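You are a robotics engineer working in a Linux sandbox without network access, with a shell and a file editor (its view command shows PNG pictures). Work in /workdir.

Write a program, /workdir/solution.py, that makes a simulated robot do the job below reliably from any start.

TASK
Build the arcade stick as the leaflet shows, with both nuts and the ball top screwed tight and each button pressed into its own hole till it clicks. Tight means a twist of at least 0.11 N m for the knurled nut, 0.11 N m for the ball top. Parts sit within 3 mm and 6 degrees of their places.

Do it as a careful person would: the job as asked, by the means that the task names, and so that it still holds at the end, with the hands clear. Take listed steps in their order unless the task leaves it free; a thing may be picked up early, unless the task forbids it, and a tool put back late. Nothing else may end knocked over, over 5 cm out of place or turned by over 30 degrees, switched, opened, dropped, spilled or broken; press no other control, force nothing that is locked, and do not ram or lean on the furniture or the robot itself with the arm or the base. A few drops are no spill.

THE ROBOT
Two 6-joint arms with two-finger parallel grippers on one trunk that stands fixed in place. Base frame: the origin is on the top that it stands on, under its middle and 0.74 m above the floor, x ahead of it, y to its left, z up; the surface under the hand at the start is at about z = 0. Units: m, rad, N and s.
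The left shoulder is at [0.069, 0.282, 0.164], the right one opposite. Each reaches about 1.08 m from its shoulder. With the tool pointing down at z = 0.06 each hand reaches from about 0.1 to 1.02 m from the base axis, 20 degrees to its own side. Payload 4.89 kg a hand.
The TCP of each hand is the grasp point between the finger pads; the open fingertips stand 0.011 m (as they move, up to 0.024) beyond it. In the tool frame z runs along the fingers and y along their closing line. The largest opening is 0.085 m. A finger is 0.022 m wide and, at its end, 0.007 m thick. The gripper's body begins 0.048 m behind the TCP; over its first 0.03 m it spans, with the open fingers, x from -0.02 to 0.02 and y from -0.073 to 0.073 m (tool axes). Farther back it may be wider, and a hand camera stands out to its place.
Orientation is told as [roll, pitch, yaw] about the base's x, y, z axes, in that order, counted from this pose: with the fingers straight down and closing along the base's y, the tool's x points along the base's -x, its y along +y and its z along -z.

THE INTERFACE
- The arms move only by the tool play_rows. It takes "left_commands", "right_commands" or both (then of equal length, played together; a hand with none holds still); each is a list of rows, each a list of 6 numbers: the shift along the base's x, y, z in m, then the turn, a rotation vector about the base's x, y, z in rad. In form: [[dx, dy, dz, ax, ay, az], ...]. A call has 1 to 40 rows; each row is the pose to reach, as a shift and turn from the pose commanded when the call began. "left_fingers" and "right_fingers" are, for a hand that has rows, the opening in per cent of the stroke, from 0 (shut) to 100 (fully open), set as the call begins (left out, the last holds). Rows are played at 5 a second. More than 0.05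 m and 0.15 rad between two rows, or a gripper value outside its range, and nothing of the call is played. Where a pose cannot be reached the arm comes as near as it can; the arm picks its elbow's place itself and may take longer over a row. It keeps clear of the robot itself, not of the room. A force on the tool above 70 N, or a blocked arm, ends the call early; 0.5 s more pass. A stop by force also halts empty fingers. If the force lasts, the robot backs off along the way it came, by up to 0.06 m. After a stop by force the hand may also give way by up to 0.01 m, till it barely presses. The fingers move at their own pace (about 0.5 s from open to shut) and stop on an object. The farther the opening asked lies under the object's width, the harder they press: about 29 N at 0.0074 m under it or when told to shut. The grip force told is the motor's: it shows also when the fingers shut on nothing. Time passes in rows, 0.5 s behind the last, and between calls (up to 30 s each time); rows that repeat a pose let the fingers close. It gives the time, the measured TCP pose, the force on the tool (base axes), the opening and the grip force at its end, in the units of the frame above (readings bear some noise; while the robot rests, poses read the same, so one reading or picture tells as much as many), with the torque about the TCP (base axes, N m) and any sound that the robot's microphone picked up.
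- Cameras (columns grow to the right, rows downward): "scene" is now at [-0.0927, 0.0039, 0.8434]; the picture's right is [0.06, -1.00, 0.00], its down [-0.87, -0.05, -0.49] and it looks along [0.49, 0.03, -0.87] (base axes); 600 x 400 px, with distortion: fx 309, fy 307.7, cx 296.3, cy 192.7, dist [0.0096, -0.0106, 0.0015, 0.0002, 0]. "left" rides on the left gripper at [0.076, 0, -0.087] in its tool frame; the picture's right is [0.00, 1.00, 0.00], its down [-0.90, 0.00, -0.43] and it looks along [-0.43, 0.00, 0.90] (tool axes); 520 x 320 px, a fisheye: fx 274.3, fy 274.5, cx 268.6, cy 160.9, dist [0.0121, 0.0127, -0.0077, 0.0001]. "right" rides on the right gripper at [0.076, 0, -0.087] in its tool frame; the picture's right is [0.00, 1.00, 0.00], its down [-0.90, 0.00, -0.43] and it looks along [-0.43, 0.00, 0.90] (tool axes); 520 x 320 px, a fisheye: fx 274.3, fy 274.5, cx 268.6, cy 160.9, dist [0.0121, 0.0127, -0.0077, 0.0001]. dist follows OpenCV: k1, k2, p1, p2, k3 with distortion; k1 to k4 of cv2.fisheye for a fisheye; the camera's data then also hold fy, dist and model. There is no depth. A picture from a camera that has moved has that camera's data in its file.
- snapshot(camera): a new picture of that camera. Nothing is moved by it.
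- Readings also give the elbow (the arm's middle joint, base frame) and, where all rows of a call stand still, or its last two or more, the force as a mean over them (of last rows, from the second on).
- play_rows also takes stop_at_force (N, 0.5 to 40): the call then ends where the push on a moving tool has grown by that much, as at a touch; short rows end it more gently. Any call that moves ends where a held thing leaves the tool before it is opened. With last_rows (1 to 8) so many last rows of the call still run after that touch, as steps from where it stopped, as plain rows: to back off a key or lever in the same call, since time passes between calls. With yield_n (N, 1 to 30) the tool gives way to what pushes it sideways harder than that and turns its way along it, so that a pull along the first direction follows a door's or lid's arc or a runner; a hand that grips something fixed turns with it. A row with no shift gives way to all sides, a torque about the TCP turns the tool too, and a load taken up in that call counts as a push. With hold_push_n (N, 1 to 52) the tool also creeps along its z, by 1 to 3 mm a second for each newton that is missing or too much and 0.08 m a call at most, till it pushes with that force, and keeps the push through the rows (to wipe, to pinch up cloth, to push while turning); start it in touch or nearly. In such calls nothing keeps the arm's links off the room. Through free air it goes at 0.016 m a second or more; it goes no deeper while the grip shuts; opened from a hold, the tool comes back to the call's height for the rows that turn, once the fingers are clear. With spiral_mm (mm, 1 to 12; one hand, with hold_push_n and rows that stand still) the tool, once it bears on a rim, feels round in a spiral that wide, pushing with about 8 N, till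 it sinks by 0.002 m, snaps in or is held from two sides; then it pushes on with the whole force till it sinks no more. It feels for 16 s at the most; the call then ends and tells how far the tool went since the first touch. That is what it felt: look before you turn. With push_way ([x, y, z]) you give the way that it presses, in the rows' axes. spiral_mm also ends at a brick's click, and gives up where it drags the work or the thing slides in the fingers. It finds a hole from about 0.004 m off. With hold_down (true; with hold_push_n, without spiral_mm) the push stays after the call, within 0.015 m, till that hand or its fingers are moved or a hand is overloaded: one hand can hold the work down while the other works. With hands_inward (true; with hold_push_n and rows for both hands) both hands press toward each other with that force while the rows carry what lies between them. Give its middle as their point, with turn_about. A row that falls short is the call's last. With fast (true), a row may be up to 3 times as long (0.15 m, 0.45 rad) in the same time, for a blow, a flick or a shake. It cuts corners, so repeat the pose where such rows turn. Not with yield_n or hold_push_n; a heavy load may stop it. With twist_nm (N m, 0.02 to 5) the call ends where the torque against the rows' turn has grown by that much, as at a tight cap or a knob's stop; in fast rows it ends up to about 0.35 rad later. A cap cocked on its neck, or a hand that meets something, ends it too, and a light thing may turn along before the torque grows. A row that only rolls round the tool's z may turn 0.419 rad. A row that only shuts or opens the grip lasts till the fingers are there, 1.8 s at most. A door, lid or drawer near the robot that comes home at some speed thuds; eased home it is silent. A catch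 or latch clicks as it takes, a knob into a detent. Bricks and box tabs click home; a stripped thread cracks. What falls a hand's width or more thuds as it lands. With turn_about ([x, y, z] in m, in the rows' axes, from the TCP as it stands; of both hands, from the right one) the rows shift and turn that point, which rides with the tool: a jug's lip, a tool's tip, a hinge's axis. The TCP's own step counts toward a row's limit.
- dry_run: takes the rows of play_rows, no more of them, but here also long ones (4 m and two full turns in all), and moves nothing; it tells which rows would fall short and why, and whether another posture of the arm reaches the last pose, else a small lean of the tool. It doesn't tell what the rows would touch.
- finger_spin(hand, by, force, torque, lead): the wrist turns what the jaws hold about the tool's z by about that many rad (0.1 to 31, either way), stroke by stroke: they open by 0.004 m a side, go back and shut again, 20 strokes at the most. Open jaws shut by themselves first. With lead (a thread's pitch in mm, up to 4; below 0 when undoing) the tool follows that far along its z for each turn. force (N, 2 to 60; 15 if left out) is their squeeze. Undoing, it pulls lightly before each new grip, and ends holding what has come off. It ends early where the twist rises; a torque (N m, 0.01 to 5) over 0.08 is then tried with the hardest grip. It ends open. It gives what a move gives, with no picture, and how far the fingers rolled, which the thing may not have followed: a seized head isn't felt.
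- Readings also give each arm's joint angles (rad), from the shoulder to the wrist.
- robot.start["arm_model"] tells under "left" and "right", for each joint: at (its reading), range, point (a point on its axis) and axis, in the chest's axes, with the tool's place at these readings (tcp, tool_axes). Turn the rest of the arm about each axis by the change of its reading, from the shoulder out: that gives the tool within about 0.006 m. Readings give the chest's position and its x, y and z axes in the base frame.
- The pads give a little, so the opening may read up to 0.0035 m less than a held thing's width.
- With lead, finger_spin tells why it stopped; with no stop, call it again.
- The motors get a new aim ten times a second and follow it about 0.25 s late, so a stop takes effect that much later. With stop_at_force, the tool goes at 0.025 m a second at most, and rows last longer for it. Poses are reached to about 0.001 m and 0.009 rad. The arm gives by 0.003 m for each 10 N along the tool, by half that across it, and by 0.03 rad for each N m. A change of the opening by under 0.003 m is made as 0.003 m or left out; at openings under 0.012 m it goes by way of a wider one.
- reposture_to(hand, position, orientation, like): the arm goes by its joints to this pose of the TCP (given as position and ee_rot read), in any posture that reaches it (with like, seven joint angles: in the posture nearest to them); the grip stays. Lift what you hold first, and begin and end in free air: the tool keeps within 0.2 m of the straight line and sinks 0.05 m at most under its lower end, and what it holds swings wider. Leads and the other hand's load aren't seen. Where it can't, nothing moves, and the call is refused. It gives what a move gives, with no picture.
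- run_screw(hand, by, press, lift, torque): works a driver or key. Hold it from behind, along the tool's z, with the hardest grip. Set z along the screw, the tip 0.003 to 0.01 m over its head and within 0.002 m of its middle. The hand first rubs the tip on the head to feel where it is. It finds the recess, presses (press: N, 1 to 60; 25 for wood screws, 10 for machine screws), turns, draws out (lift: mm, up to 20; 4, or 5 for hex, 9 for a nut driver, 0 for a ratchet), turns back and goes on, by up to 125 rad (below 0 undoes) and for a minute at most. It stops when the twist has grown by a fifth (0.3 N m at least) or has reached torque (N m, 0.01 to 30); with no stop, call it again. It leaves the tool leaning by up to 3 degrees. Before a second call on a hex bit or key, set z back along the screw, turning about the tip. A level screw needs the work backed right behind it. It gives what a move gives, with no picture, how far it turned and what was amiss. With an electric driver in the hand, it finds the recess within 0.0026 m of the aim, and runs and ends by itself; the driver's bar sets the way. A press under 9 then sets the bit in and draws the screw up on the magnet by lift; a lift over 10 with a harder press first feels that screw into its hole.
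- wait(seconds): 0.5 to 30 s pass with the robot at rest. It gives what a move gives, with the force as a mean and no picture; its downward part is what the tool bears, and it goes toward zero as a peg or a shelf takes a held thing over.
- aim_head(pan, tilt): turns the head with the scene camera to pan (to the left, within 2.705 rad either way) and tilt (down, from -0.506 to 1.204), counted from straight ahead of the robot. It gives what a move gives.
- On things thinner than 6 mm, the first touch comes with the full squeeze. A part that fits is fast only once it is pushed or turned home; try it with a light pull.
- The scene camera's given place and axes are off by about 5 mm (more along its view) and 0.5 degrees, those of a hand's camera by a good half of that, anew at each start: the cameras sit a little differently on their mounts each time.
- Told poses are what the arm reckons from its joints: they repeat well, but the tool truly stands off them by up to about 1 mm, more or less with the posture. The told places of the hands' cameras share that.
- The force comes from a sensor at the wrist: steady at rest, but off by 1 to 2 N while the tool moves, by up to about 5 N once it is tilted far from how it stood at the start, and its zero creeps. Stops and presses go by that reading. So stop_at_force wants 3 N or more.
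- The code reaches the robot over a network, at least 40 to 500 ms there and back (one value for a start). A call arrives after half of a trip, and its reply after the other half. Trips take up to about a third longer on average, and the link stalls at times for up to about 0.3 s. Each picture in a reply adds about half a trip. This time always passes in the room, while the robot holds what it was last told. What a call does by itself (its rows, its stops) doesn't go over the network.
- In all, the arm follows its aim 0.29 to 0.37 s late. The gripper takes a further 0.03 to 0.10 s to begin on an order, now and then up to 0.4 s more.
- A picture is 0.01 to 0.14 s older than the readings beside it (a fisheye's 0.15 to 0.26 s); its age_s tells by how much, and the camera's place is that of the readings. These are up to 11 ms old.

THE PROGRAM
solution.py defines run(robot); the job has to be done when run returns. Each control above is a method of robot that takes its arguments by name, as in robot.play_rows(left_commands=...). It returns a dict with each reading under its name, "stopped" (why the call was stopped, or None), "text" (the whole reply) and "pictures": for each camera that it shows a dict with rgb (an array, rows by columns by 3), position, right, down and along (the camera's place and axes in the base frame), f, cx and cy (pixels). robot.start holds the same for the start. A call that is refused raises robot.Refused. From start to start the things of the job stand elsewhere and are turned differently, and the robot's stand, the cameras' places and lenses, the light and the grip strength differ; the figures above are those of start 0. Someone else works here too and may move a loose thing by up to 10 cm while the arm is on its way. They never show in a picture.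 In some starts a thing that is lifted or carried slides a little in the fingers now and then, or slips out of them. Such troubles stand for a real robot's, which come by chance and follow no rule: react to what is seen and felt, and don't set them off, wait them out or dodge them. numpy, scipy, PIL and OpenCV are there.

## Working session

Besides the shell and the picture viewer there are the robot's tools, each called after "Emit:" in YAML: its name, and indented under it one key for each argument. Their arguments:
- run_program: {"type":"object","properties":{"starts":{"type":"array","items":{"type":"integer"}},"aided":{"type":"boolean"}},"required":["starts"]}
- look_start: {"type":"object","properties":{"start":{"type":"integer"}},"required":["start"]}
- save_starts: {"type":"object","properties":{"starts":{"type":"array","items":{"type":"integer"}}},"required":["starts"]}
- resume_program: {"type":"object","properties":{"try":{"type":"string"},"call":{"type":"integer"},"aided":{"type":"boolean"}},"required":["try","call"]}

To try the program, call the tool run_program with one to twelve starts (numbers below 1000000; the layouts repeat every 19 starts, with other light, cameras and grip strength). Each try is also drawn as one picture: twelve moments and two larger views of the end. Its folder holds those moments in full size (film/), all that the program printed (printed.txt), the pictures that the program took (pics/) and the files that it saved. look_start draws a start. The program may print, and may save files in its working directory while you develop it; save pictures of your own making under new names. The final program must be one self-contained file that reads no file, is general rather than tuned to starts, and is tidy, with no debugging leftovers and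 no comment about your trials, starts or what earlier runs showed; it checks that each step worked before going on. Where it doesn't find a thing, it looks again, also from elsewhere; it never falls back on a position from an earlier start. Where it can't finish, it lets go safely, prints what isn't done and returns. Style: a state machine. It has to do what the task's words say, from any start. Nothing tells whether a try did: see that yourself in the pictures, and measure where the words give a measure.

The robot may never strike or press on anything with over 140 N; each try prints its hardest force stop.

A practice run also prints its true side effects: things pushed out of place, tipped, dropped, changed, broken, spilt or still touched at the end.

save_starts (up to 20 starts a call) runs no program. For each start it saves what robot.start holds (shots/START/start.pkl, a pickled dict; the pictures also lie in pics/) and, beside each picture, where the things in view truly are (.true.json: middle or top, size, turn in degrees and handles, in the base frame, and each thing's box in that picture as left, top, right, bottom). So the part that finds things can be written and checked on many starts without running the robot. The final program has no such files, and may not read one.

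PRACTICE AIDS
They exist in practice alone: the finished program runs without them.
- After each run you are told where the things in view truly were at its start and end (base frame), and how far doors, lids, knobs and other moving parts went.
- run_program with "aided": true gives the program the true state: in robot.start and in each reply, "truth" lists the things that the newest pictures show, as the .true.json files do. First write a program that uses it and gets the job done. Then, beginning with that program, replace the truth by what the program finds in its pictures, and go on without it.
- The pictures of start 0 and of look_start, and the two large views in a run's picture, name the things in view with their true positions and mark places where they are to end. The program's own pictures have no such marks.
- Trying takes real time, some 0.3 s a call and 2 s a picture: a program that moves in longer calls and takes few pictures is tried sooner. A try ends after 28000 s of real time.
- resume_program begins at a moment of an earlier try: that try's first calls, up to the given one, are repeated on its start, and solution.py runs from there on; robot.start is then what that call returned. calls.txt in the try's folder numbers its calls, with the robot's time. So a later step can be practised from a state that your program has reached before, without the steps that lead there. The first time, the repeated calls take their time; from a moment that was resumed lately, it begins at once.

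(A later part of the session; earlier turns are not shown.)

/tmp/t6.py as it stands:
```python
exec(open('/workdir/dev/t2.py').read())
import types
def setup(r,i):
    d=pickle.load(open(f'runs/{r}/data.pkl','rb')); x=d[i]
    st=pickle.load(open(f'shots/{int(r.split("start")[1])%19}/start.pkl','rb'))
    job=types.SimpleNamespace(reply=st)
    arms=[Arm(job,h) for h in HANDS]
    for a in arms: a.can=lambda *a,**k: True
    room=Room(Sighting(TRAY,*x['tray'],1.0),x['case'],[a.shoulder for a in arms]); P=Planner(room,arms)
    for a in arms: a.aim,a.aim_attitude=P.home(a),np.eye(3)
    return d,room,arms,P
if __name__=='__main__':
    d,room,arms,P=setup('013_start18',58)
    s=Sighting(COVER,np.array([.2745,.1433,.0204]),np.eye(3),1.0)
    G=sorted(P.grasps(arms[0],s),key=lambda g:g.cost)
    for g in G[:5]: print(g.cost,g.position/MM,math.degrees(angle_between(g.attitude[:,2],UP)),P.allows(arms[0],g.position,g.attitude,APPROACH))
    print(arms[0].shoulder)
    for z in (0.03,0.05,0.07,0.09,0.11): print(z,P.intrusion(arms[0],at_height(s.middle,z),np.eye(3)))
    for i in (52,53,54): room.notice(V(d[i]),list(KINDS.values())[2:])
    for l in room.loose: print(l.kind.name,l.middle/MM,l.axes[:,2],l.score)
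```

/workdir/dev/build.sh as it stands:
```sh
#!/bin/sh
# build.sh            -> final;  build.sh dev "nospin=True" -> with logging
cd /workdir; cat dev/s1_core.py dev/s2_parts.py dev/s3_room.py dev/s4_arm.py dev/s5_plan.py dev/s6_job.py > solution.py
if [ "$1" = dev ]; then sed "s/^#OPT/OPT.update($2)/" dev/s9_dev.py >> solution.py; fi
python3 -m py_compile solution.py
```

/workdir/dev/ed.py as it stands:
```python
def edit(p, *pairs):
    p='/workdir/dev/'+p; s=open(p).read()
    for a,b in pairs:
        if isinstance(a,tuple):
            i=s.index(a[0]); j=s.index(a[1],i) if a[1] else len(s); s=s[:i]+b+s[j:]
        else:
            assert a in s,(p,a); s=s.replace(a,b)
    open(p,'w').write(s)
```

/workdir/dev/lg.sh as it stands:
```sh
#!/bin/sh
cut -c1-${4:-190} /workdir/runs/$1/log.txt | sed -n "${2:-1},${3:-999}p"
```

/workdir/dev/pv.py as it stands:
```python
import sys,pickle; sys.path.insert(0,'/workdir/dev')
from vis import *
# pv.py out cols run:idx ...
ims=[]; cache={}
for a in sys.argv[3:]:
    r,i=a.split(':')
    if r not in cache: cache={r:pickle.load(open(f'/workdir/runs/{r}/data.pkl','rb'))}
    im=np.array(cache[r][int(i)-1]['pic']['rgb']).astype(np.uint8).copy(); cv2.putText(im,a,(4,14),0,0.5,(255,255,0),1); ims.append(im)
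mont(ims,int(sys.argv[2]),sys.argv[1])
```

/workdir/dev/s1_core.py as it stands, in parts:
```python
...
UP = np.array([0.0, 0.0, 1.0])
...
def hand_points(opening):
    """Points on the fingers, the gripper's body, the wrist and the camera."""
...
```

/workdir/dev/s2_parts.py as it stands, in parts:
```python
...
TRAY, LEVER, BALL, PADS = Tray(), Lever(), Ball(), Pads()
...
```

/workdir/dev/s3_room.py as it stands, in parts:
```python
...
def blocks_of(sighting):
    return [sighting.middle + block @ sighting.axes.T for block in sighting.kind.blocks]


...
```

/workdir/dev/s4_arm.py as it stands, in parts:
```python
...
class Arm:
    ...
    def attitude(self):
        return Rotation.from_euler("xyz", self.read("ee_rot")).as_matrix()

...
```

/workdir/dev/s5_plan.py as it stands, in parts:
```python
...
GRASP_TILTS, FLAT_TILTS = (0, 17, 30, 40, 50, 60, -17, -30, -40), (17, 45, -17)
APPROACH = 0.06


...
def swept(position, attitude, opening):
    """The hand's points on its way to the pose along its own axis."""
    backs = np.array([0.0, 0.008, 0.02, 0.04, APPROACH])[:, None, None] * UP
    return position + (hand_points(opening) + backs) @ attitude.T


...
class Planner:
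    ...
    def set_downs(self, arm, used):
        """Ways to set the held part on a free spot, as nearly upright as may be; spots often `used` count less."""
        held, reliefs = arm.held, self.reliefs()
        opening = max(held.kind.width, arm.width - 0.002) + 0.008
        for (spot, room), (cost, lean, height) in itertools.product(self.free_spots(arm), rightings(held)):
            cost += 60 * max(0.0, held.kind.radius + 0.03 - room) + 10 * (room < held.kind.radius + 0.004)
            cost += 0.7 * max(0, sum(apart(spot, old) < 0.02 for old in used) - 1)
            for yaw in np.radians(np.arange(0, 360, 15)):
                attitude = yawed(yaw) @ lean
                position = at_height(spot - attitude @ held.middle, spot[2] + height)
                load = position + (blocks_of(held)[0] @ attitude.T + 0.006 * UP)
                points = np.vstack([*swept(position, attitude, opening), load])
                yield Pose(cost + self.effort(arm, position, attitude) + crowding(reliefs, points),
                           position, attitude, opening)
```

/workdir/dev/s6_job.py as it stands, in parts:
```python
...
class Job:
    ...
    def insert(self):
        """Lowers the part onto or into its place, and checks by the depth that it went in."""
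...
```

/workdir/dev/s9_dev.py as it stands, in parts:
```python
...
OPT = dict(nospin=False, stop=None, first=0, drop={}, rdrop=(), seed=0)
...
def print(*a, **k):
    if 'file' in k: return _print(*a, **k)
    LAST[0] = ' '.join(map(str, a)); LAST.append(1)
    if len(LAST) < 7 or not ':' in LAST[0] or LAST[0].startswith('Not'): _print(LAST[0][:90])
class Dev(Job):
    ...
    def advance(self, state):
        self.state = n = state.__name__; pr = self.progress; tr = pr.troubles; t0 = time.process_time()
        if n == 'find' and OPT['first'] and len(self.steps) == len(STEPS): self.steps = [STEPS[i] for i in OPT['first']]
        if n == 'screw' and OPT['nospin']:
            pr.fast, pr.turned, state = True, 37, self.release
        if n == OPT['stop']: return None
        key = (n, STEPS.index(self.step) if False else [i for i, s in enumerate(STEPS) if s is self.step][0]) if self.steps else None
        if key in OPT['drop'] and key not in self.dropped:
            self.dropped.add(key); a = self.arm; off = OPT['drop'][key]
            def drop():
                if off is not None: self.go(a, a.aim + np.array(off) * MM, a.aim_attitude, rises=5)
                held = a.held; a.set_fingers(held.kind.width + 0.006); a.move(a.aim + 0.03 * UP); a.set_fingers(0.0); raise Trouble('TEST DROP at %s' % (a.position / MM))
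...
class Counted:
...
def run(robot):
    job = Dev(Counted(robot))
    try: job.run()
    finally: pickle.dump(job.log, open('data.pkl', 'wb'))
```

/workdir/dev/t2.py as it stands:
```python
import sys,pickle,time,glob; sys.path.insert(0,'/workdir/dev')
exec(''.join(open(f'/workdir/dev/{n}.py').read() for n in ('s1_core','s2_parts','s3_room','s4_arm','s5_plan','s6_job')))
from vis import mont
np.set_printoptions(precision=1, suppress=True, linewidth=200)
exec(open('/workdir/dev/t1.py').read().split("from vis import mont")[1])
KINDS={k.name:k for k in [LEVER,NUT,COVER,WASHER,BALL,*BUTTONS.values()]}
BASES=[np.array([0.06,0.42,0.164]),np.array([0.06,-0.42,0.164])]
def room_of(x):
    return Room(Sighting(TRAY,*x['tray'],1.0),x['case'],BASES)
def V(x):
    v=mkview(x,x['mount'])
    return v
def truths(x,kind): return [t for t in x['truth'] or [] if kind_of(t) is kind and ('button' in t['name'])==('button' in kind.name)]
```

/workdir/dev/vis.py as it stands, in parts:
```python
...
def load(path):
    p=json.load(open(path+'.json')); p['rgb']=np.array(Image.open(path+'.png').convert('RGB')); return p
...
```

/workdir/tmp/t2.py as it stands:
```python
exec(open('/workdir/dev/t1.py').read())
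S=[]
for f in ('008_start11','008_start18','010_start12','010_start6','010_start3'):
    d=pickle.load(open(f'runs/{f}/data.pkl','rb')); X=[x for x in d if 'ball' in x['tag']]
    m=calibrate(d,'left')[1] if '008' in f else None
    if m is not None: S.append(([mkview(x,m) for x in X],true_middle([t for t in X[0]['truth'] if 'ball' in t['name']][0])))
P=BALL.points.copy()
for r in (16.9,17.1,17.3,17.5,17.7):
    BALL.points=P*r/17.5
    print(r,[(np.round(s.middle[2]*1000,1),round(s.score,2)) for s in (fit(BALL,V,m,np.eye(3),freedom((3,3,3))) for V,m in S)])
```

```bash
cd /workdir; for s in 0 3 7; do echo == $s; dev/lg.sh 042_start$s 5 40 170; done; dev/build.sh dev "nospin=True,first=[0],rdrop=[0],seed=0"; ls runs/018_start3; grep -n "TEST" runs/018_start*/log.txt | cut -c1-150
```

```text
== 0
72 t110 p21 c1 find lever unit [429.5 214.6  37.2] ax [  0   0 100] s0.92
78 t121 p21 c0 pick w 8.7 tilt 0 held [ -0.3   0.  -27.7]
    heard: thud z 134.5 w 30.0 F [ 0.4 -1.1  0.3]
84 t134 p21 c0 carry TROUBLE  TEST LAY True
98 t153 p25 c3 find lever unit [428.4 212.2  37.2] ax [  0   0 100] s0.92
104 t165 p25 c0 pick w 8.7 tilt 1 held [ -0.6   0.  -28.1]
107 t168 p26 c0 carry w 8.7 dx -0.5 lever unit [ -1.1   0.  -28.1] ax [  0   0 100] s0.54
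    row 21 (left hand): touch z 83.4 w 8.7 F [-0.2  0.5 -1.6]
112 t177 p26 c0 insert z 83.4
117 t183 p27 c0 verify judge lever unit [354.8  62.4  55.5] ax [  0   0 100] s0.64 off [0.3 0.  0. ] turned 0
119 t187 p27 c0 finish 
== 3
72 t120 p21 c1 find lever unit [420.  149.5  37.2] ax [  0   0 100] s0.81
78 t132 p21 c0 pick w 8.8 tilt 0 held [ -0.2  -0.  -27.7]
84 t145 p21 c0 carry TROUBLE  TEST LAY True
98 t165 p25 c2 find lever unit [434.2 175.2  37.2] ax [  0   0 100] s0.80
104 t178 p25 c0 pick w 8.8 tilt 0 held [ -0.2  -0.  -27.3]
107 t181 p26 c0 carry w 8.8 dx -0.1 lever unit [ -0.2   0.  -27.3] ax [  0   0 100] s0.57
    row 22 (left hand): touch z 83.0 w 8.8 F [-0.1 -0.9 -1.6]
112 t192 p26 c0 insert z 83.0
129 t222 p30 c1 verify next_step
131 t226 p30 c0 finish 
== 7
72 t133 p21 c1 find lever unit [468.9 218.3  37.2] ax [  0   0 100] s0.84
    row 4 (left hand): the held thing left the tool z 114.8 w 0.0 F [-0.1  0.4 -0.3]
78 t146 p21 c0 pick TROUBLE  the left arm stopped short (stopped in row 4 (left hand): the held thing left the tool; the commanded pose is
92 t168 p25 c1 find lever unit [468.4 218.1  37.2] ax [  0   0 100] s0.79
98 t182 p25 c0 pick w 9.0 tilt 0 held [  0.1  -0.  -27. ]
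    heard: thud z 134.8 w 30.1 F [1.2 1.7 2.5]
103 t193 p25 c0 carry TROUBLE  TEST LAY True
119 t214 p30 c2 find lever unit [432.7 214.6  37.2] ax [  0   0 100] s0.74
125 t228 p30 c0 pick w 9.0 tilt 0 held [ -0.5  -0.  -27.2]
128 t231 p31 c0 carry w 9.0 dx -0.1 lever unit [ -0.6   0.  -27.2] ax [  0   0 100] s0.55
    row 22 (left hand): touch z 82.6 w 9.0 F [ 0.1  0.4 -1.3]
133 t243 p31 c0 insert z 82.6
138 t249 p32 c0 verify judge lever unit [362.   61.6  55.5] ax [  0   0 100] s0.66 off [-0.2 -0.3  0. ] turned 0
140 t254 p32 c0 finish 
calls.txt
data.pkl
film
film.png
log.txt
pics
printed.txt
solution.py
runs/018_start0/log.txt:7:79 t117 p21 c0 carry TROUBLE  TEST DROP at [384.8 123.4 125.5]
runs/018_start13/log.txt:7:79 t126 p21 c0 carry TROUBLE  TEST DROP at [362.7  45.3 129.1]
runs/018_start2/log.txt:7:78 t142 p21 c0 carry TROUBLE  TEST DROP at [367.2 174.6 125. ]
runs/018_start3/log.txt:7:79 t128 p21 c0 carry TROUBLE  TEST DROP at [420.4 109.1 150. ]
runs/018_start7/log.txt:11:109 t189 p28 c0 carry TROUBLE  TEST DROP at [368.5  94.  130.6]
runs/018_start9/log.txt:7:79 t135 p21 c0 carry TROUBLE  TEST DROP at [431.7  81.6 126.9]
```

```bash
cd /workdir; sed -n 76,84p runs/018_start3/calls.txt | cut -c1-160; sed -n 76,84p runs/018_start0/calls.txt | cut -c1-160; python3 - <<'E'
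import pickle
s=pickle.load(open('shots/3/start.pkl','rb'))
print(s.keys()); print(s['arm_model']['left']['point'][0], s['arm_model']['right']['point'][0])
E
```

```text
76 123.6 s play_rows
77 125.2 s play_rows
78 126.5 s play_rows
79 128.4 s play_rows
80 128.6 s dry_run
81 132.2 s play_rows
82 132.4 s snapshot
83 133.0 s dry_run
84 135.2 s play_rows
76 113.0 s play_rows
77 114.5 s play_rows
78 115.7 s play_rows
79 117.4 s play_rows
80 117.5 s dry_run
81 120.0 s play_rows
82 120.1 s snapshot
83 120.4 s dry_run
84 123.9 s play_rows
dict_keys(['stopped', 'text', 'time', 'left_position', 'left_ee_rot', 'left_contact_force', 'left_ft_torque', 'left_width', 'left_grip_force', 'left_joint angles', 'left_elbow', 'right_position', 'right_ee_rot', 'right_contact_force', 'right_ft_torque', 'right_width', 'right_grip_force', 'right_joint angles', 'right_elbow', 'chest position', 'chest axes', 'head pan, tilt', 'pictures', 'arm_model'])
[0.06, 0.42, 0.0] [0.06, -0.42, 0.0]
```

```bash
cd /workdir; python3 - <<'E'
import sys; sys.path.insert(0,'dev')
from ed import edit
edit('s9_dev.py', ("""    job = Dev(Counted(robot))
""", """    c = Counted(robot)
    if OPT.get('resume'):
        c.start = {**robot.snapshot(camera='scene'), 'arm_model': {'left': {'point': [[0.06, 0.42, 0.0]]}, 'right': {'point': [[0.06, -0.42, 0.0]]}}}
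    job = Dev(c)
"""), ("""        if n == 'screw' and OPT['nospin']:""", """        if n == 'survey' and OPT.get('resume'): self.room.mislaid = LEVER
        if n == 'screw' and OPT['nospin']:"""))
E
dev/build.sh dev "nospin=True,first=[0],resume=1"; echo ok
```

```text
ok
```

Emit:
resume_program:
  try: "018_start3"
  call: 81

```text
start 3: the program crashed; ended at 133 s after 1 calls; force stops 0; side effects: none; picture: runs/043_start3/film.png
truly, at the start (base frame, m): arcade stick case middle [0.359, 0.02, 0.034], turned -180.0 degrees; lever unit middle [0.42, 0.15, 0.041], turned -90.0 degrees; shaft cover middle [0.234, 0.275, 0.02], turned 35.0 degrees; dust washer middle [0.381, 0.248, 0.018], turned -87.0 degrees; knurled nut middle [0.3, 0.135, 0.012], turned -90.0 degrees; knurled nut middle [0.283, 0.298, 0.012], turned 132.0 degrees; ball top middle [0.315, 0.241, 0.022], turned -99.0 degrees; small start button middle [0.351, -0.16, 0.019], turned 0.0 degrees; green arcade button middle [0.486, -0.34, 0.019], turned -25.0 degrees; yellow arcade button middle [0.431, -0.103, 0.019], turned -87.0 degrees; red arcade button middle [0.165, -0.299, 0.014], turned 75.0 degrees; white arcade button middle [0.206, -0.451, 0.014], turned -164.0 degrees; blue arcade button middle [0.295, -0.235, 0.019], turned -90.0 degrees; orange arcade button middle [0.407, -0.323, 0.019], turned 148.0 degrees; arcade stick leaflet middle [0.625, -0.05, 0.133], turned -90.0 degrees; microfibre cloth middle [0.453, 0.422, 0.019], its own corners [[0.443, 0.489, 0.001], [0.343, 0.423, 0.01], [0.379, 0.401, 0.049], [0.596, 0.422, 0.001]], 28% lying open
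truly, at the end (base frame, m): arcade stick case middle [0.359, 0.02, 0.034], turned -180.0 degrees; lever unit middle [0.442, 0.169, 0.034], turned -102.0 degrees; shaft cover middle [0.234, 0.275, 0.02], turned 35.0 degrees; dust washer middle [0.381, 0.248, 0.018], turned -87.0 degrees; knurled nut middle [0.3, 0.135, 0.012], turned -90.0 degrees; knurled nut middle [0.283, 0.298, 0.012], turned 132.0 degrees; ball top middle [0.315, 0.241, 0.022], turned -99.0 degrees; small start button middle [0.351, -0.16, 0.019], turned 0.0 degrees; green arcade button middle [0.486, -0.34, 0.019], turned -25.0 degrees; yellow arcade button middle [0.431, -0.103, 0.019], turned -87.0 degrees; red arcade button middle [0.165, -0.299, 0.014], turned 75.0 degrees; white arcade button middle [0.206, -0.451, 0.014], turned -164.0 degrees; blue arcade button middle [0.295, -0.235, 0.019], turned -90.0 degrees; orange arcade button middle [0.407, -0.323, 0.019], turned 148.0 degrees; arcade stick leaflet middle [0.625, -0.05, 0.133], turned -90.0 degrees; grey job tray middle [0.37, -0.05, 0.011], turned -90.0 degrees
Traceback (most recent call last):
  File "solution.py", line 2046, in run
    job = Dev(c)
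  File "solution.py", line 1955, in __init__
    super().__init__(robot)
    ~~~~~~~~~~~~~~~~^^^^^^^
  File "solution.py", line 1379, in __init__
    self.arms = [Arm(self, hand) for hand in HANDS]
                 ~~~^^^^^^^^^^^^
  File "solution.py", line 890, in __init__
    self.shoulder = np.array(job.reply["chest position"]) + job.reply["arm_model"][hand]["point"][0]
                             ~~~~~~~~~^^^^^^^^^^^^^^^^^^
KeyError: 'chest position'
```

```bash
cd /workdir; python3 - <<'E'
import sys; sys.path.insert(0,'dev')
from ed import edit
edit('s9_dev.py', ("c.start = {**robot.snapshot(camera='scene'), ", "c.start = {'chest position': [0.0, 0.0, 0.1641], **robot.start, **robot.snapshot(camera='scene'), "))
E
python3 - <<'E'
import pickle
s=pickle.load(open('/workdir/shots/3/start.pkl','rb')); print(s['chest position'])
s=pickle.load(open('/workdir/shots/0/start.pkl','rb')); print(s['chest position'],s['arm_model']['left']['point'][0])
E
dev/build.sh dev "nospin=True,first=[0],resume=1"; echo ok
```

```text
[0.0, 0.0, 0.164]
[-0.0001, 0.0, 0.1641] [0.06, 0.42, 0.0]
ok
```

Emit:
resume_program:
  try: "018_start3"
  call: 81

```text
start 3: the program ran to its end; ended at 407 s after 150 calls; force stops 0; side effects: none; picture: runs/044_start3/film.png
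truly, at the start (base frame, m): arcade stick case middle [0.359, 0.02, 0.034], turned -180.0 degrees; lever unit middle [0.42, 0.15, 0.041], turned -90.0 degrees; shaft cover middle [0.234, 0.275, 0.02], turned 35.0 degrees; dust washer middle [0.381, 0.248, 0.018], turned -87.0 degrees; knurled nut middle [0.3, 0.135, 0.012], turned -90.0 degrees; knurled nut middle [0.283, 0.298, 0.012], turned 132.0 degrees; ball top middle [0.315, 0.241, 0.022], turned -99.0 degrees; small start button middle [0.351, -0.16, 0.019], turned 0.0 degrees; green arcade button middle [0.486, -0.34, 0.019], turned -25.0 degrees; yellow arcade button middle [0.431, -0.103, 0.019], turned -87.0 degrees; red arcade button middle [0.165, -0.299, 0.014], turned 75.0 degrees; white arcade button middle [0.206, -0.451, 0.014], turned -164.0 degrees; blue arcade button middle [0.295, -0.235, 0.019], turned -90.0 degrees; orange arcade button middle [0.407, -0.323, 0.019], turned 148.0 degrees; arcade stick leaflet middle [0.625, -0.05, 0.133], turned -90.0 degrees; microfibre cloth middle [0.453, 0.422, 0.019], its own corners [[0.443, 0.489, 0.001], [0.343, 0.423, 0.01], [0.379, 0.401, 0.049], [0.596, 0.422, 0.001]], 28% lying open
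truly, at the end (base frame, m): arcade stick case middle [0.359, 0.02, 0.034], turned -180.0 degrees; lever unit middle [0.42, 0.028, 0.059], turned 0.0 degrees; shaft cover middle [0.234, 0.275, 0.02], turned 35.0 degrees; dust washer middle [0.381, 0.248, 0.018], turned -87.0 degrees; knurled nut middle [0.3, 0.135, 0.012], turned -90.0 degrees; knurled nut middle [0.283, 0.298, 0.012], turned 132.0 degrees; ball top middle [0.316, 0.241, 0.022], turned -99.0 degrees; small start button middle [0.351, -0.16, 0.019], turned 0.0 degrees; green arcade button middle [0.486, -0.34, 0.019], turned -25.0 degrees; yellow arcade button middle [0.431, -0.103, 0.019], turned -87.0 degrees; red arcade button middle [0.165, -0.299, 0.014], turned 75.0 degrees; white arcade button middle [0.206, -0.451, 0.014], turned -164.0 degrees; blue arcade button middle [0.295, -0.235, 0.019], turned -90.0 degrees; orange arcade button middle [0.407, -0.323, 0.019], turned 148.0 degrees; microfibre cloth middle [0.453, 0.422, 0.019], its own corners [[0.443, 0.489, 0.001], [0.343, 0.423, 0.01], [0.379, 0.401, 0.049], [0.596, 0.422, 0.001]], 28% lying open; grey job tray middle [0.37, -0.05, 0.011], turned -90.0 degrees
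set_down: something is in the left hand's way
set_down: something is in the left hand's way
set_down: something is in the left hand's way
set_down: something is in the left hand's way
The arcade stick is built.
```

```bash
cd /workdir; dev/lg.sh 044_start3 1 60 190
```

```text
16 t159 p4 c5 calibrate mount [-0.1 -0.8  3.7 -8.4 -2.4 -1.1] case [  359.1    20.7    53.  -3133.2]
31 t185 p9 c10 survey tray [369.7 -49.6  -0. ] gre0.88 ora0.93 yel0.95 sta0.94 bal0.53 blu0.90 red0.79 whi0.65 sta0.46 whi0.46 lev0.39
47 t212 p13 c5 calibrate mount [ 1.  -1.6 -4.2 -5.7 -3.  -1.4] case [  359.1    19.8    53.  -3137.2]
62 t239 p18 c10 survey tray [369.9 -50.4  -0. ] gre0.88 ora0.93 yel0.79 sta0.85 bal0.53 blu0.81 red0.79 whi0.65 sta0.46 whi0.46 lev0.79 sha0.45 bal0.83 dus0.84 red0.77 sha0.43 sta0.37 knu0.7
72 t254 p21 c2 find lever unit [441.3 166.   33.2] ax [20 97 10] s0.39
78 t267 p21 c0 pick w 8.8 tilt 30 held [ 12.5  -0.  -28.9]
    row 11 (left hand): touch z 112.4 w 8.8 F [-0.5  1.4 -0.1]
82 t277 p22 c1 set_down TROUBLE  something is in the left hand's way
    row 11 (left hand): touch z 112.8 w 8.8 F [-0.9  2.8  2.3]
87 t287 p23 c2 set_down TROUBLE  something is in the left hand's way
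    row 11 (left hand): touch z 113.2 w 8.8 F [-1.2  1.6  0.8]
92 t296 p24 c1 set_down TROUBLE  something is in the left hand's way
    row 11 (left hand): touch z 112.4 w 8.8 F [-1.2  2.4  2.2]
97 t306 p25 c2 set_down TROUBLE  something is in the left hand's way
    row 10 (left hand): touch z 64.9 w 8.8 F [-1.8  1.5  2. ]
107 t329 p26 c2 set_down at [278.8 187.1  37.9] tilt 54
117 t340 p29 c2 find lever unit [280.2 187.1  37.2] ax [  0   0 100] s0.84
123 t354 p29 c0 pick w 8.8 tilt 0 held [  0.1  -0.  -27.8]
126 t358 p30 c0 carry w 8.8 dx 0.1 lever unit [  0.1  -0.  -27.8] ax [  0   0 100] s0.57
    row 8 (left hand): touch z 109.9 w 8.8 F [-0.3 -0.2 -1.3]
    the left: [-0.0011, -0.0007, -0.0002]; row 5 (left hand): sank/held z 82.5 w 8.8 F [ 0.1  0.1 -1.5]
130 t371 p30 c0 insert z 82.5
147 t402 p34 c1 verify judge lever unit [420.1  27.7  55.5] ax [  0   0 100] s0.47 off [-0.8 -0.5  0. ] turned 0
149 t407 p34 c0 finish 
```

View /workdir/runs/044_start3/film.png

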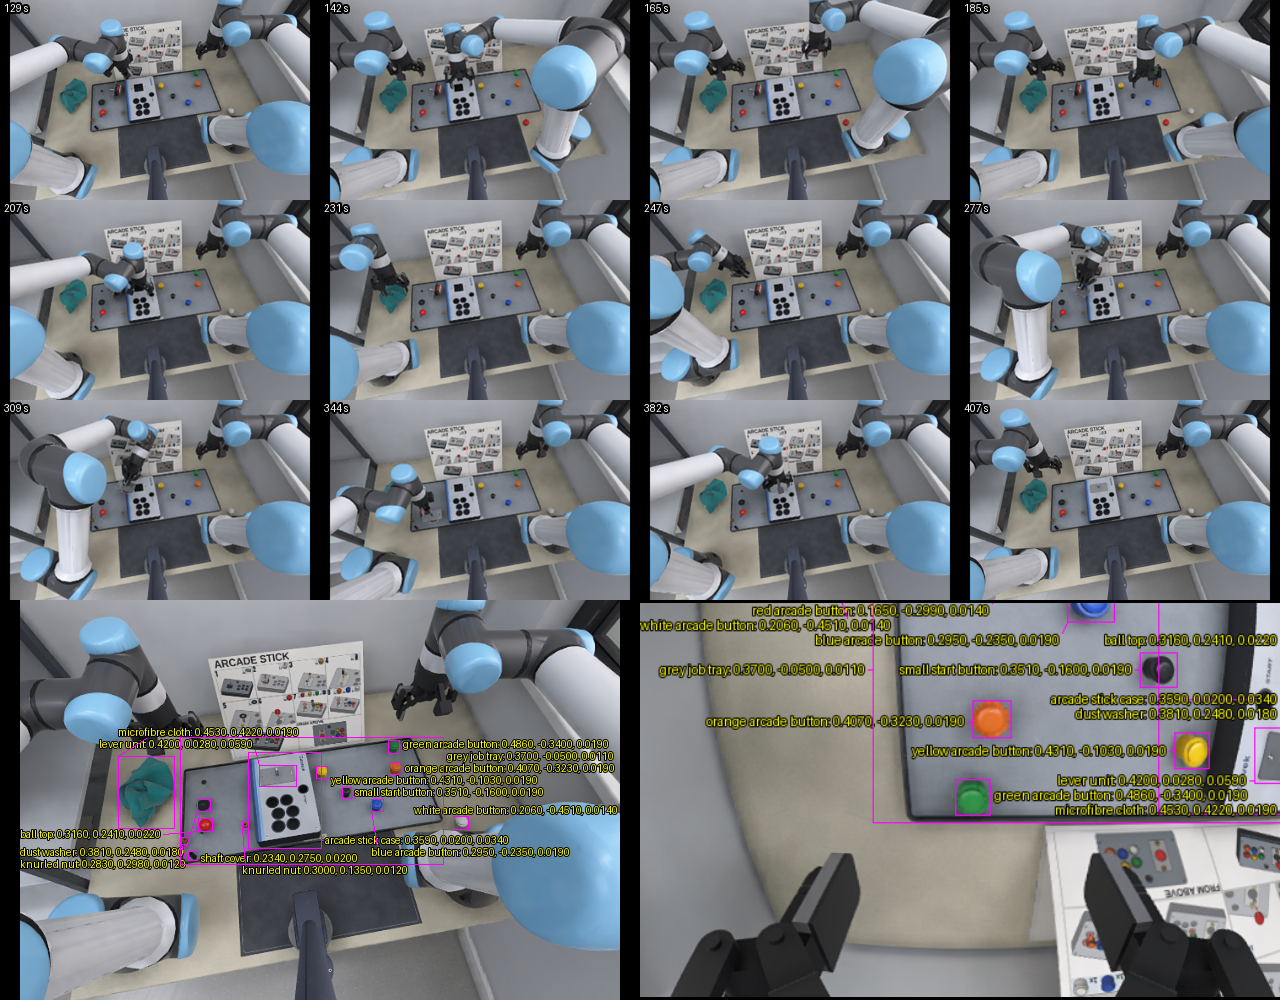

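```bash
cd /workdir; ls runs/044_start3/film; python3 - <<'E'
import pickle,numpy as np
np.set_printoptions(precision=3,suppress=True)
d=pickle.load(open('runs/044_start3/data.pkl','rb'))
for i in range(20,27):
    x=d[i]; print(i+1,x['tag'],x['pos'],x['att'][:,2],x['att'][:,0],[ (h[3],h[4][:,2],h[4][:,1]) for h in x['held']])
E
python3 dev/pv.py /tmp/a.png 3 044_start3:21 044_start3:22 044_start3:23 044_start3:25 044_start3:26 044_start3:27
```

```text
00_129s.png
01_142s.png
02_165s.png
03_185s.png
04_207s.png
05_231s.png
06_247s.png
07_277s.png
08_309s.png
09_344s.png
10_382s.png
11_407s.png
21 find [0.455 0.218 0.104] [0.109 0.491 0.864] [-0.187 -0.844  0.503] []
22 set_down [0.432 0.096 0.131] [ 0.579 -0.571  0.582] [ 0.41  -0.413 -0.813] [(array([ 0.013, -0.   , -0.029]), array([-0.812, -0.004,  0.583]), array([ 0.002, -1.   , -0.003]))]
23 set_down [0.407 0.077 0.131] [ 0.411 -0.706  0.578] [ 0.29  -0.5   -0.816] [(array([ 0.013, -0.   , -0.029]), array([-0.812, -0.004,  0.583]), array([ 0.002, -1.   , -0.003]))]
24 set_down [0.367 0.085 0.13 ] [ 0.574 -0.57   0.587] [ 0.417 -0.414 -0.809] [(array([ 0.013, -0.   , -0.029]), array([-0.812, -0.004,  0.583]), array([ 0.002, -1.   , -0.003]))]
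25 set_down [0.412 0.085 0.131] [ 0.578 -0.568  0.586] [ 0.409 -0.421 -0.81 ] [(array([ 0.013, -0.   , -0.029]), array([-0.812, -0.004,  0.583]), array([ 0.002, -1.   , -0.003]))]
26 set_down [0.337 0.172 0.096] [ 0.784 -0.208  0.585] [ 0.565 -0.153 -0.811] [(array([ 0.013, -0.   , -0.029]), array([-0.812, -0.004,  0.583]), array([ 0.002, -1.   , -0.003]))]
27 find [0.321 0.15  0.135] [ 0.001 -0.003  1.   ] [-0.261 -0.965 -0.003] []
```

View /tmp/a.png

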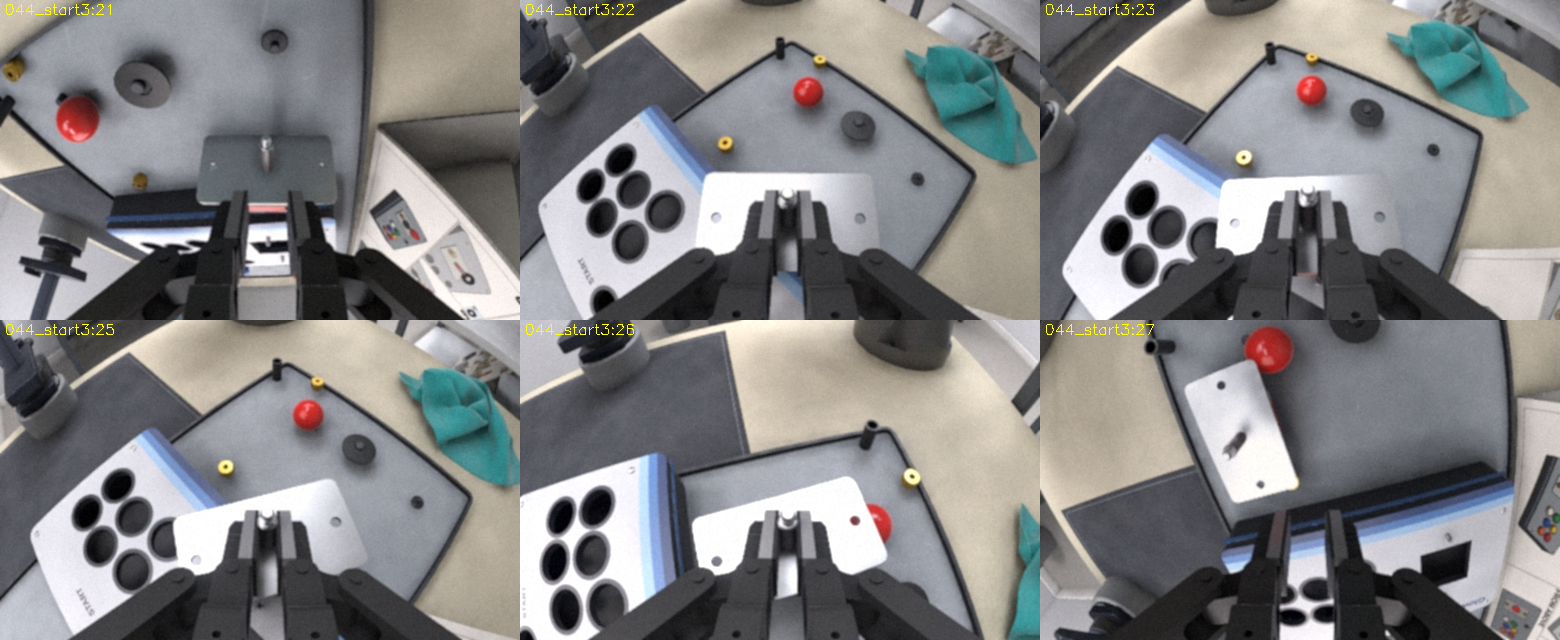

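```bash
cd /workdir; python3 - <<'E'
import sys; sys.path.insert(0,'dev')
from ed import edit
edit('s5_plan.py', ("""                load = position + (blocks_of(held)[0] @ attitude.T + 0.006 * UP)
                points = np.vstack([*swept(position, attitude, opening), load])
""", """                load = position + (blocks_of(held)[0] + BACKS) @ attitude.T + 0.006 * UP
                points = np.vstack([*swept(position, attitude, opening), *load])
"""), ("""APPROACH = 0.06
""", """# How far a hand comes up to a pose along its own axis, and the stages of that way.
APPROACH = 0.06
BACKS = np.array([0.0, 0.008, 0.02, 0.04, APPROACH])[:, None, None] * UP
"""), ("""    backs = np.array([0.0, 0.008, 0.02, 0.04, APPROACH])[:, None, None] * UP
    return position + (hand_points(opening) + backs) @ attitude.T
""", """    return position + (hand_points(opening) + BACKS) @ attitude.T
"""))
E
dev/build.sh dev "nospin=True,first=[0],resume=1"; echo ok
```

```text
ok
```

Emit:
resume_program:
  try: "018_start3"
  call: 81

```text
start 3: the program ran to its end; ended at 1276 s after 790 calls; force stops 0; side effects: none; picture: runs/045_start3/film.png
truly, at the start (base frame, m): arcade stick case middle [0.359, 0.02, 0.034], turned -180.0 degrees; lever unit middle [0.42, 0.15, 0.041], turned -90.0 degrees; shaft cover middle [0.234, 0.275, 0.02], turned 35.0 degrees; dust washer middle [0.381, 0.248, 0.018], turned -87.0 degrees; knurled nut middle [0.3, 0.135, 0.012], turned -90.0 degrees; knurled nut middle [0.283, 0.298, 0.012], turned 132.0 degrees; ball top middle [0.315, 0.241, 0.022], turned -99.0 degrees; small start button middle [0.351, -0.16, 0.019], turned 0.0 degrees; green arcade button middle [0.486, -0.34, 0.019], turned -25.0 degrees;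 yellow arcade button middle [0.431, -0.103, 0.019], turned -87.0 degrees; red arcade button middle [0.165, -0.299, 0.014], turned 75.0 degrees; white arcade button middle [0.206, -0.451, 0.014], turned -164.0 degrees; blue arcade button middle [0.295, -0.235, 0.019], turned -90.0 degrees; orange arcade button middle [0.407, -0.323, 0.019], turned 148.0 degrees; arcade stick leaflet middle [0.625, -0.05, 0.133], turned -90.0 degrees; microfibre cloth middle [0.453, 0.422, 0.019], its own corners [[0.443, 0.489, 0.001], [0.343, 0.423, 0.01], [0.379, 0.401, 0.049], [0.596, 0.422, 0.001]], 28% lying open
truly, at the end (base frame, m): arcade stick case middle [0.359, 0.02, 0.034], turned -180.0 degrees; lever unit middle [0.442, 0.169, 0.034], turned -102.0 degrees; shaft cover middle [0.234, 0.275, 0.02], turned 35.0 degrees; dust washer middle [0.381, 0.248, 0.018], turned -87.0 degrees; knurled nut middle [0.3, 0.135, 0.012], turned -90.0 degrees; knurled nut middle [0.283, 0.298, 0.012], turned 132.0 degrees; ball top middle [0.315, 0.241, 0.022], turned -99.0 degrees; small start button middle [0.351, -0.16, 0.019], turned 0.0 degrees; green arcade button middle [0.486, -0.34, 0.019], turned -25.0 degrees; yellow arcade button middle [0.431, -0.103, 0.019], turned -87.0 degrees; red arcade button middle [0.165, -0.299, 0.014], turned 75.0 degrees; white arcade button middle [0.206, -0.451, 0.014], turned -164.0 degrees; blue arcade button middle [0.295, -0.235, 0.019], turned -90.0 degrees; orange arcade button middle [0.407, -0.323, 0.019], turned 148.0 degrees; microfibre cloth middle [0.453, 0.422, 0.019], its own corners [[0.443, 0.489, 0.001], [0.343, 0.423, 0.01], [0.379, 0.401, 0.049], [0.596, 0.422, 0.001]], 28% lying open; grey job tray middle [0.37, -0.05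, 0.011], turned -90.0 degrees
search: the lever unit is nowhere to be seen
pick: the fingers closed to 0.0 mm on the lever unit
pick: the fingers closed to 0.0 mm on the lever unit
search: the lever unit is nowhere to be seen
pick: the fingers closed to 0.0 mm on the lever unit
Not done: lever unit
```

Emit:
resume_program:
  try: "018_start0"
  call: 81

```text
start 0: the program ran to its end; ended at 300 s after 117 calls; force stops 0; side effects: none; picture: runs/046_start0/film.png
truly, at the start (base frame, m): arcade stick case middle [0.363, 0.0, 0.034], turned -91.0 degrees; lever unit middle [0.43, 0.214, 0.041], turned 72.0 degrees; shaft cover middle [0.285, 0.328, 0.02], turned -167.0 degrees; dust washer middle [0.376, 0.3, 0.018], turned -91.0 degrees; knurled nut middle [0.25, 0.185, 0.012], turned -116.0 degrees; knurled nut middle [0.25, 0.257, 0.012], turned -145.0 degrees; ball top middle [0.435, 0.313, 0.021], turned -19.0 degrees; small start button middle [0.489, 0.035, 0.019], turned -68.0 degrees; green arcade button middle [0.464, -0.312, 0.019], turned 59.0 degrees; yellow arcade button middle [0.36, -0.185, 0.019], turned -91.0 degrees; red arcade button middle [0.249, -0.235, 0.019], turned 115.0 degrees; white arcade button middle [0.241, -0.301, 0.019], turned 163.0 degrees; blue arcade button middle [0.285, -0.184, 0.019], turned -91.0 degrees; orange arcade button middle [0.39, -0.31, 0.019], turned 143.0 degrees; arcade stick leaflet middle [0.625, 0.0, 0.133], turned -90.0 degrees; microfibre cloth middle [0.453, 0.472, 0.019], its own corners [[0.443, 0.539, 0.001], [0.343, 0.473, 0.01], [0.379, 0.451, 0.049], [0.596, 0.472, 0.001]], 28% lying open
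truly, at the end (base frame, m): arcade stick case middle [0.363, 0.0, 0.034], turned -91.0 degrees; lever unit middle [0.355, 0.062, 0.059], turned -91.0 degrees; shaft cover middle [0.285, 0.328, 0.02], turned -167.0 degrees; dust washer middle [0.376, 0.3, 0.018], turned -91.0 degrees; knurled nut middle [0.25, 0.185, 0.012], turned -116.0 degrees; knurled nut middle [0.25, 0.257, 0.012], turned -145.0 degrees; ball top middle [0.435, 0.313, 0.021], turned -19.0 degrees; small start button middle [0.489, 0.035, 0.019], turned -68.0 degrees; green arcade button middle [0.464, -0.312, 0.019], turned 59.0 degrees; yellow arcade button middle [0.36, -0.185, 0.019], turned -91.0 degrees; red arcade button middle [0.249, -0.235, 0.019], turned 115.0 degrees; white arcade button middle [0.241, -0.301, 0.019], turned 163.0 degrees; blue arcade button middle [0.285, -0.184, 0.019], turned -91.0 degrees; orange arcade button middle [0.39, -0.31, 0.019], turned 143.0 degrees; microfibre cloth middle [0.453, 0.472, 0.019], its own corners [[0.443, 0.539, 0.001], [0.343, 0.473, 0.01], [0.379, 0.451, 0.049], [0.596, 0.472, 0.001]], 28% lying open; grey job tray middle [0.363, 0.0, 0.011], turned -91.0 degrees
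The arcade stick is built.
```

```bash
cd /workdir; dev/lg.sh 045_start3 1 40 170; echo; dev/lg.sh 046_start0 1 30 170
```

```text
16 t159 p4 c5 calibrate mount [-0.2 -0.3  3.6 -5.9 -1.2 -0.6] case [  359.     20.8    53.  -3133.4]
31 t186 p9 c11 survey tray [369.6 -49.4  -0. ] gre0.89 ora0.95 yel0.95 knu0.33 sta0.95 bal0.52 blu0.89 dus0.41 red0.80 whi0.58 sta0.47
47 t213 p13 c5 calibrate mount [ 1.1 -1.2 -4.2 -4.  -3.5 -1.6] case [  359.1    19.8    53.  -3137.1]
62 t240 p18 c11 survey tray [369.4 -50.5  -0. ] gre0.89 ora0.95 yel0.78 sta0.85 bal0.52 blu0.79 red0.80 whi0.58 sta0.47 lev0.79 sha0.46 bal0.84 dus0.83 red0.77 sha0.47 kn
72 p21 refuted lever unit [442.2 165.1  33.2] ax [22 97 10] s0.79
83 p24 refuted lever unit [429.8 118.6  33.2] ax [-22 -97  10] s0.56
169 p51 refuted lever unit [413.4 171.1  33.2] ax [19 98 10] s0.45
208 p62 refuted lever unit [331.8  38.4  85. ] ax [  0   0 100] s0.39
208 t445 p62 c0 search TROUBLE  the lever unit is nowhere to be seen
220 t461 p65 c2 find lever unit [444.3 183.2  43.2] ax [ 3 92 40] s0.38
224 t472 p65 c0 pick TROUBLE  the fingers closed to 0.0 mm on the lever unit
236 p68 refuted lever unit [432.  117.9  33.2] ax [-21 -97  10] s0.57
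333 t623 p98 c2 find lever unit [414.7 172.5  33.2] ax [22 97 10] s0.38
337 t633 p98 c0 pick TROUBLE  the fingers closed to 0.0 mm on the lever unit
349 p101 refuted lever unit [436.9 117.2  33.2] ax [-20 -97  10] s0.56
376 p109 refuted lever unit [405.5 133.8  33.2] ax [-22 -97  10] s0.47
479 p142 refuted lever unit [391.7 -52.2  63. ] ax [  0   0 100] s0.44
491 p145 refuted lever unit [331.4  38.7  85. ] ax [  0   0 100] s0.36
491 t850 p145 c0 search TROUBLE  the lever unit is nowhere to be seen
501 t863 p148 c2 find lever unit [447.8 182.9  43.2] ax [ 9 91 40] s0.42
505 t874 p148 c0 pick TROUBLE  the fingers closed to 0.0 mm on the lever unit
517 p151 refuted lever unit [430.1 118.9  33.2] ax [-22 -97  10] s0.56
639 t1061 p189 c3 find lever unit [414.9 172.7  33.2] ax [23 97 10] s0.41
643 t1070 p189 c0 pick TROUBLE  the fingers closed to 0.0 mm on the lever unit
655 p192 refuted lever unit [431.1 118.4  33.2] ax [-22 -97  10] s0.57
682 p200 refuted lever unit [406.5 133.6  33.2] ax [-21 -97  10] s0.46
787 p233 refuted lever unit [332.   38.2  85. ] ax [  0   0 100] s0.39
787 t1271 p233 c0 search TROUBLE  the lever unit is nowhere to be seen
789 t1276 p233 c0 finish 

16 t144 p4 c4 calibrate mount [-1.9 -0.6 -1.9  5.8 -1.5 -0.7] case [  363.3     0.6    53.  -1585. ]
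31 t169 p9 c11 survey tray [363.6   1.    0. ] dus0.38 gre0.89 ora0.92 sta0.75 yel0.89 whi0.50 bal0.63 blu0.90 red0.83 whi0.71 sta0.37 sta0.47 lev0.36 lev0.39
47 t194 p13 c4 calibrate mount [ 1.2 -0.5  1.1  6.2  0.2  0.1] case [  361.8     0.3    53.  -1584. ]
62 t217 p18 c9 survey tray [361.3   0.1   0. ] dus0.32 gre0.89 ora0.92 sta0.78 yel0.66 whi0.50 bal0.63 blu0.80 red0.83 whi0.71 sta0.37 sta0.47 lev0.31 lev0.39 bal0.88 dus
72 t231 p21 c3 find lever unit [357.   68.1  84.6] ax [-17 -23  96] s0.78
78 t244 p21 c0 pick w 8.7 tilt 0 held [ -4.3   0.  -34.5]
    row 10 (left hand): touch z 73.8 w 8.7 F [-0.3 -0.1 -2. ]
85 t259 p22 c1 set_down at [330.9 210.6  39.6] tilt 17
95 t267 p25 c1 find lever unit [329.7 209.2  37.2] ax [  0   0 100] s0.94
101 t279 p25 c0 pick w 8.7 tilt 0 held [ -0.    0.  -27.3]
104 t282 p26 c0 carry w 8.7 dx -0.1 lever unit [ -0.1  -0.  -27.3] ax [  0   0 100] s0.58
    row 22 (left hand): touch z 82.9 w 8.7 F [-0.3  0.7 -1.3]
109 t291 p26 c0 insert z 82.9
114 t297 p27 c0 verify judge lever unit [354.1  62.9  55.5] ax [  0   0 100] s0.66 off [-0.2  0.4  0. ] turned 0
116 t300 p27 c0 finish 
```

```bash
cd /workdir; cat /tmp/fk.py
```

```text
__name__='x'
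exec(open('/tmp/t6.py').read())
np.set_printoptions(precision=3,suppress=True)
def fk(st,h,q):
    m=st['arm_model'][h]; R=np.eye(3); t=np.zeros(3); pts=[]
    for p,a,q0,qq in zip(np.array(m['point']),np.array(m['axis']),m['at'],q):
        pts.append(R@p+t); r=turn(a*(qq-q0)); t=t+R@(p-r@p); R=R@r
    pts.append(R@np.array(m['tcp'])+t)
    return np.array(pts)+st['chest position']
def zoom(v,seen,n=260,half=28,txt=''):
    p=v.pixels(seen.middle); k=2*half
    im=cv2.resize(cv2.getRectSubPix(v.picture['rgb'],(k,k),tuple(map(float,p))),(n,n),interpolation=cv2.INTER_CUBIC)
    pts=seen.kind.outline(v,seen.middle,seen.axes)[0]
    for q in (v.pixels(pts)-p)*n/k+n/2: cv2.circle(im,tuple(map(int,q)),1,(255,0,0),-1)
    cv2.putText(im,txt,(2,12),0,0.4,(255,255,0),1); return im
```

```bash
cd /workdir; cat /tmp/t6.py | head -40; python3 dev/pv.py /tmp/a.png 3 045_start3:19 045_start3:20 045_start3:21 045_start3:22 045_start3:23 045_start3:24
```

```text
exec(open('/workdir/dev/t2.py').read())
import types
def setup(r,i):
    d=pickle.load(open(f'runs/{r}/data.pkl','rb')); x=d[i]
    st=pickle.load(open(f'shots/{int(r.split("start")[1])%19}/start.pkl','rb'))
    job=types.SimpleNamespace(reply=st)
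    arms=[Arm(job,h) for h in HANDS]
    for a in arms: a.can=lambda *a,**k: True
    room=Room(Sighting(TRAY,*x['tray'],1.0),x['case'],[a.shoulder for a in arms]); P=Planner(room,arms)
    for a in arms: a.aim,a.aim_attitude=P.home(a),np.eye(3)
    return d,room,arms,P
if __name__=='__main__':
    d,room,arms,P=setup('013_start18',58)
    s=Sighting(COVER,np.array([.2745,.1433,.0204]),np.eye(3),1.0)
    G=sorted(P.grasps(arms[0],s),key=lambda g:g.cost)
    for g in G[:5]: print(g.cost,g.position/MM,math.degrees(angle_between(g.attitude[:,2],UP)),P.allows(arms[0],g.position,g.attitude,APPROACH))
    print(arms[0].shoulder)
    for z in (0.03,0.05,0.07,0.09,0.11): print(z,P.intrusion(arms[0],at_height(s.middle,z),np.eye(3)))
    for i in (52,53,54): room.notice(V(d[i]),list(KINDS.values())[2:])
    for l in room.loose: print(l.kind.name,l.middle/MM,l.axes[:,2],l.score)
```

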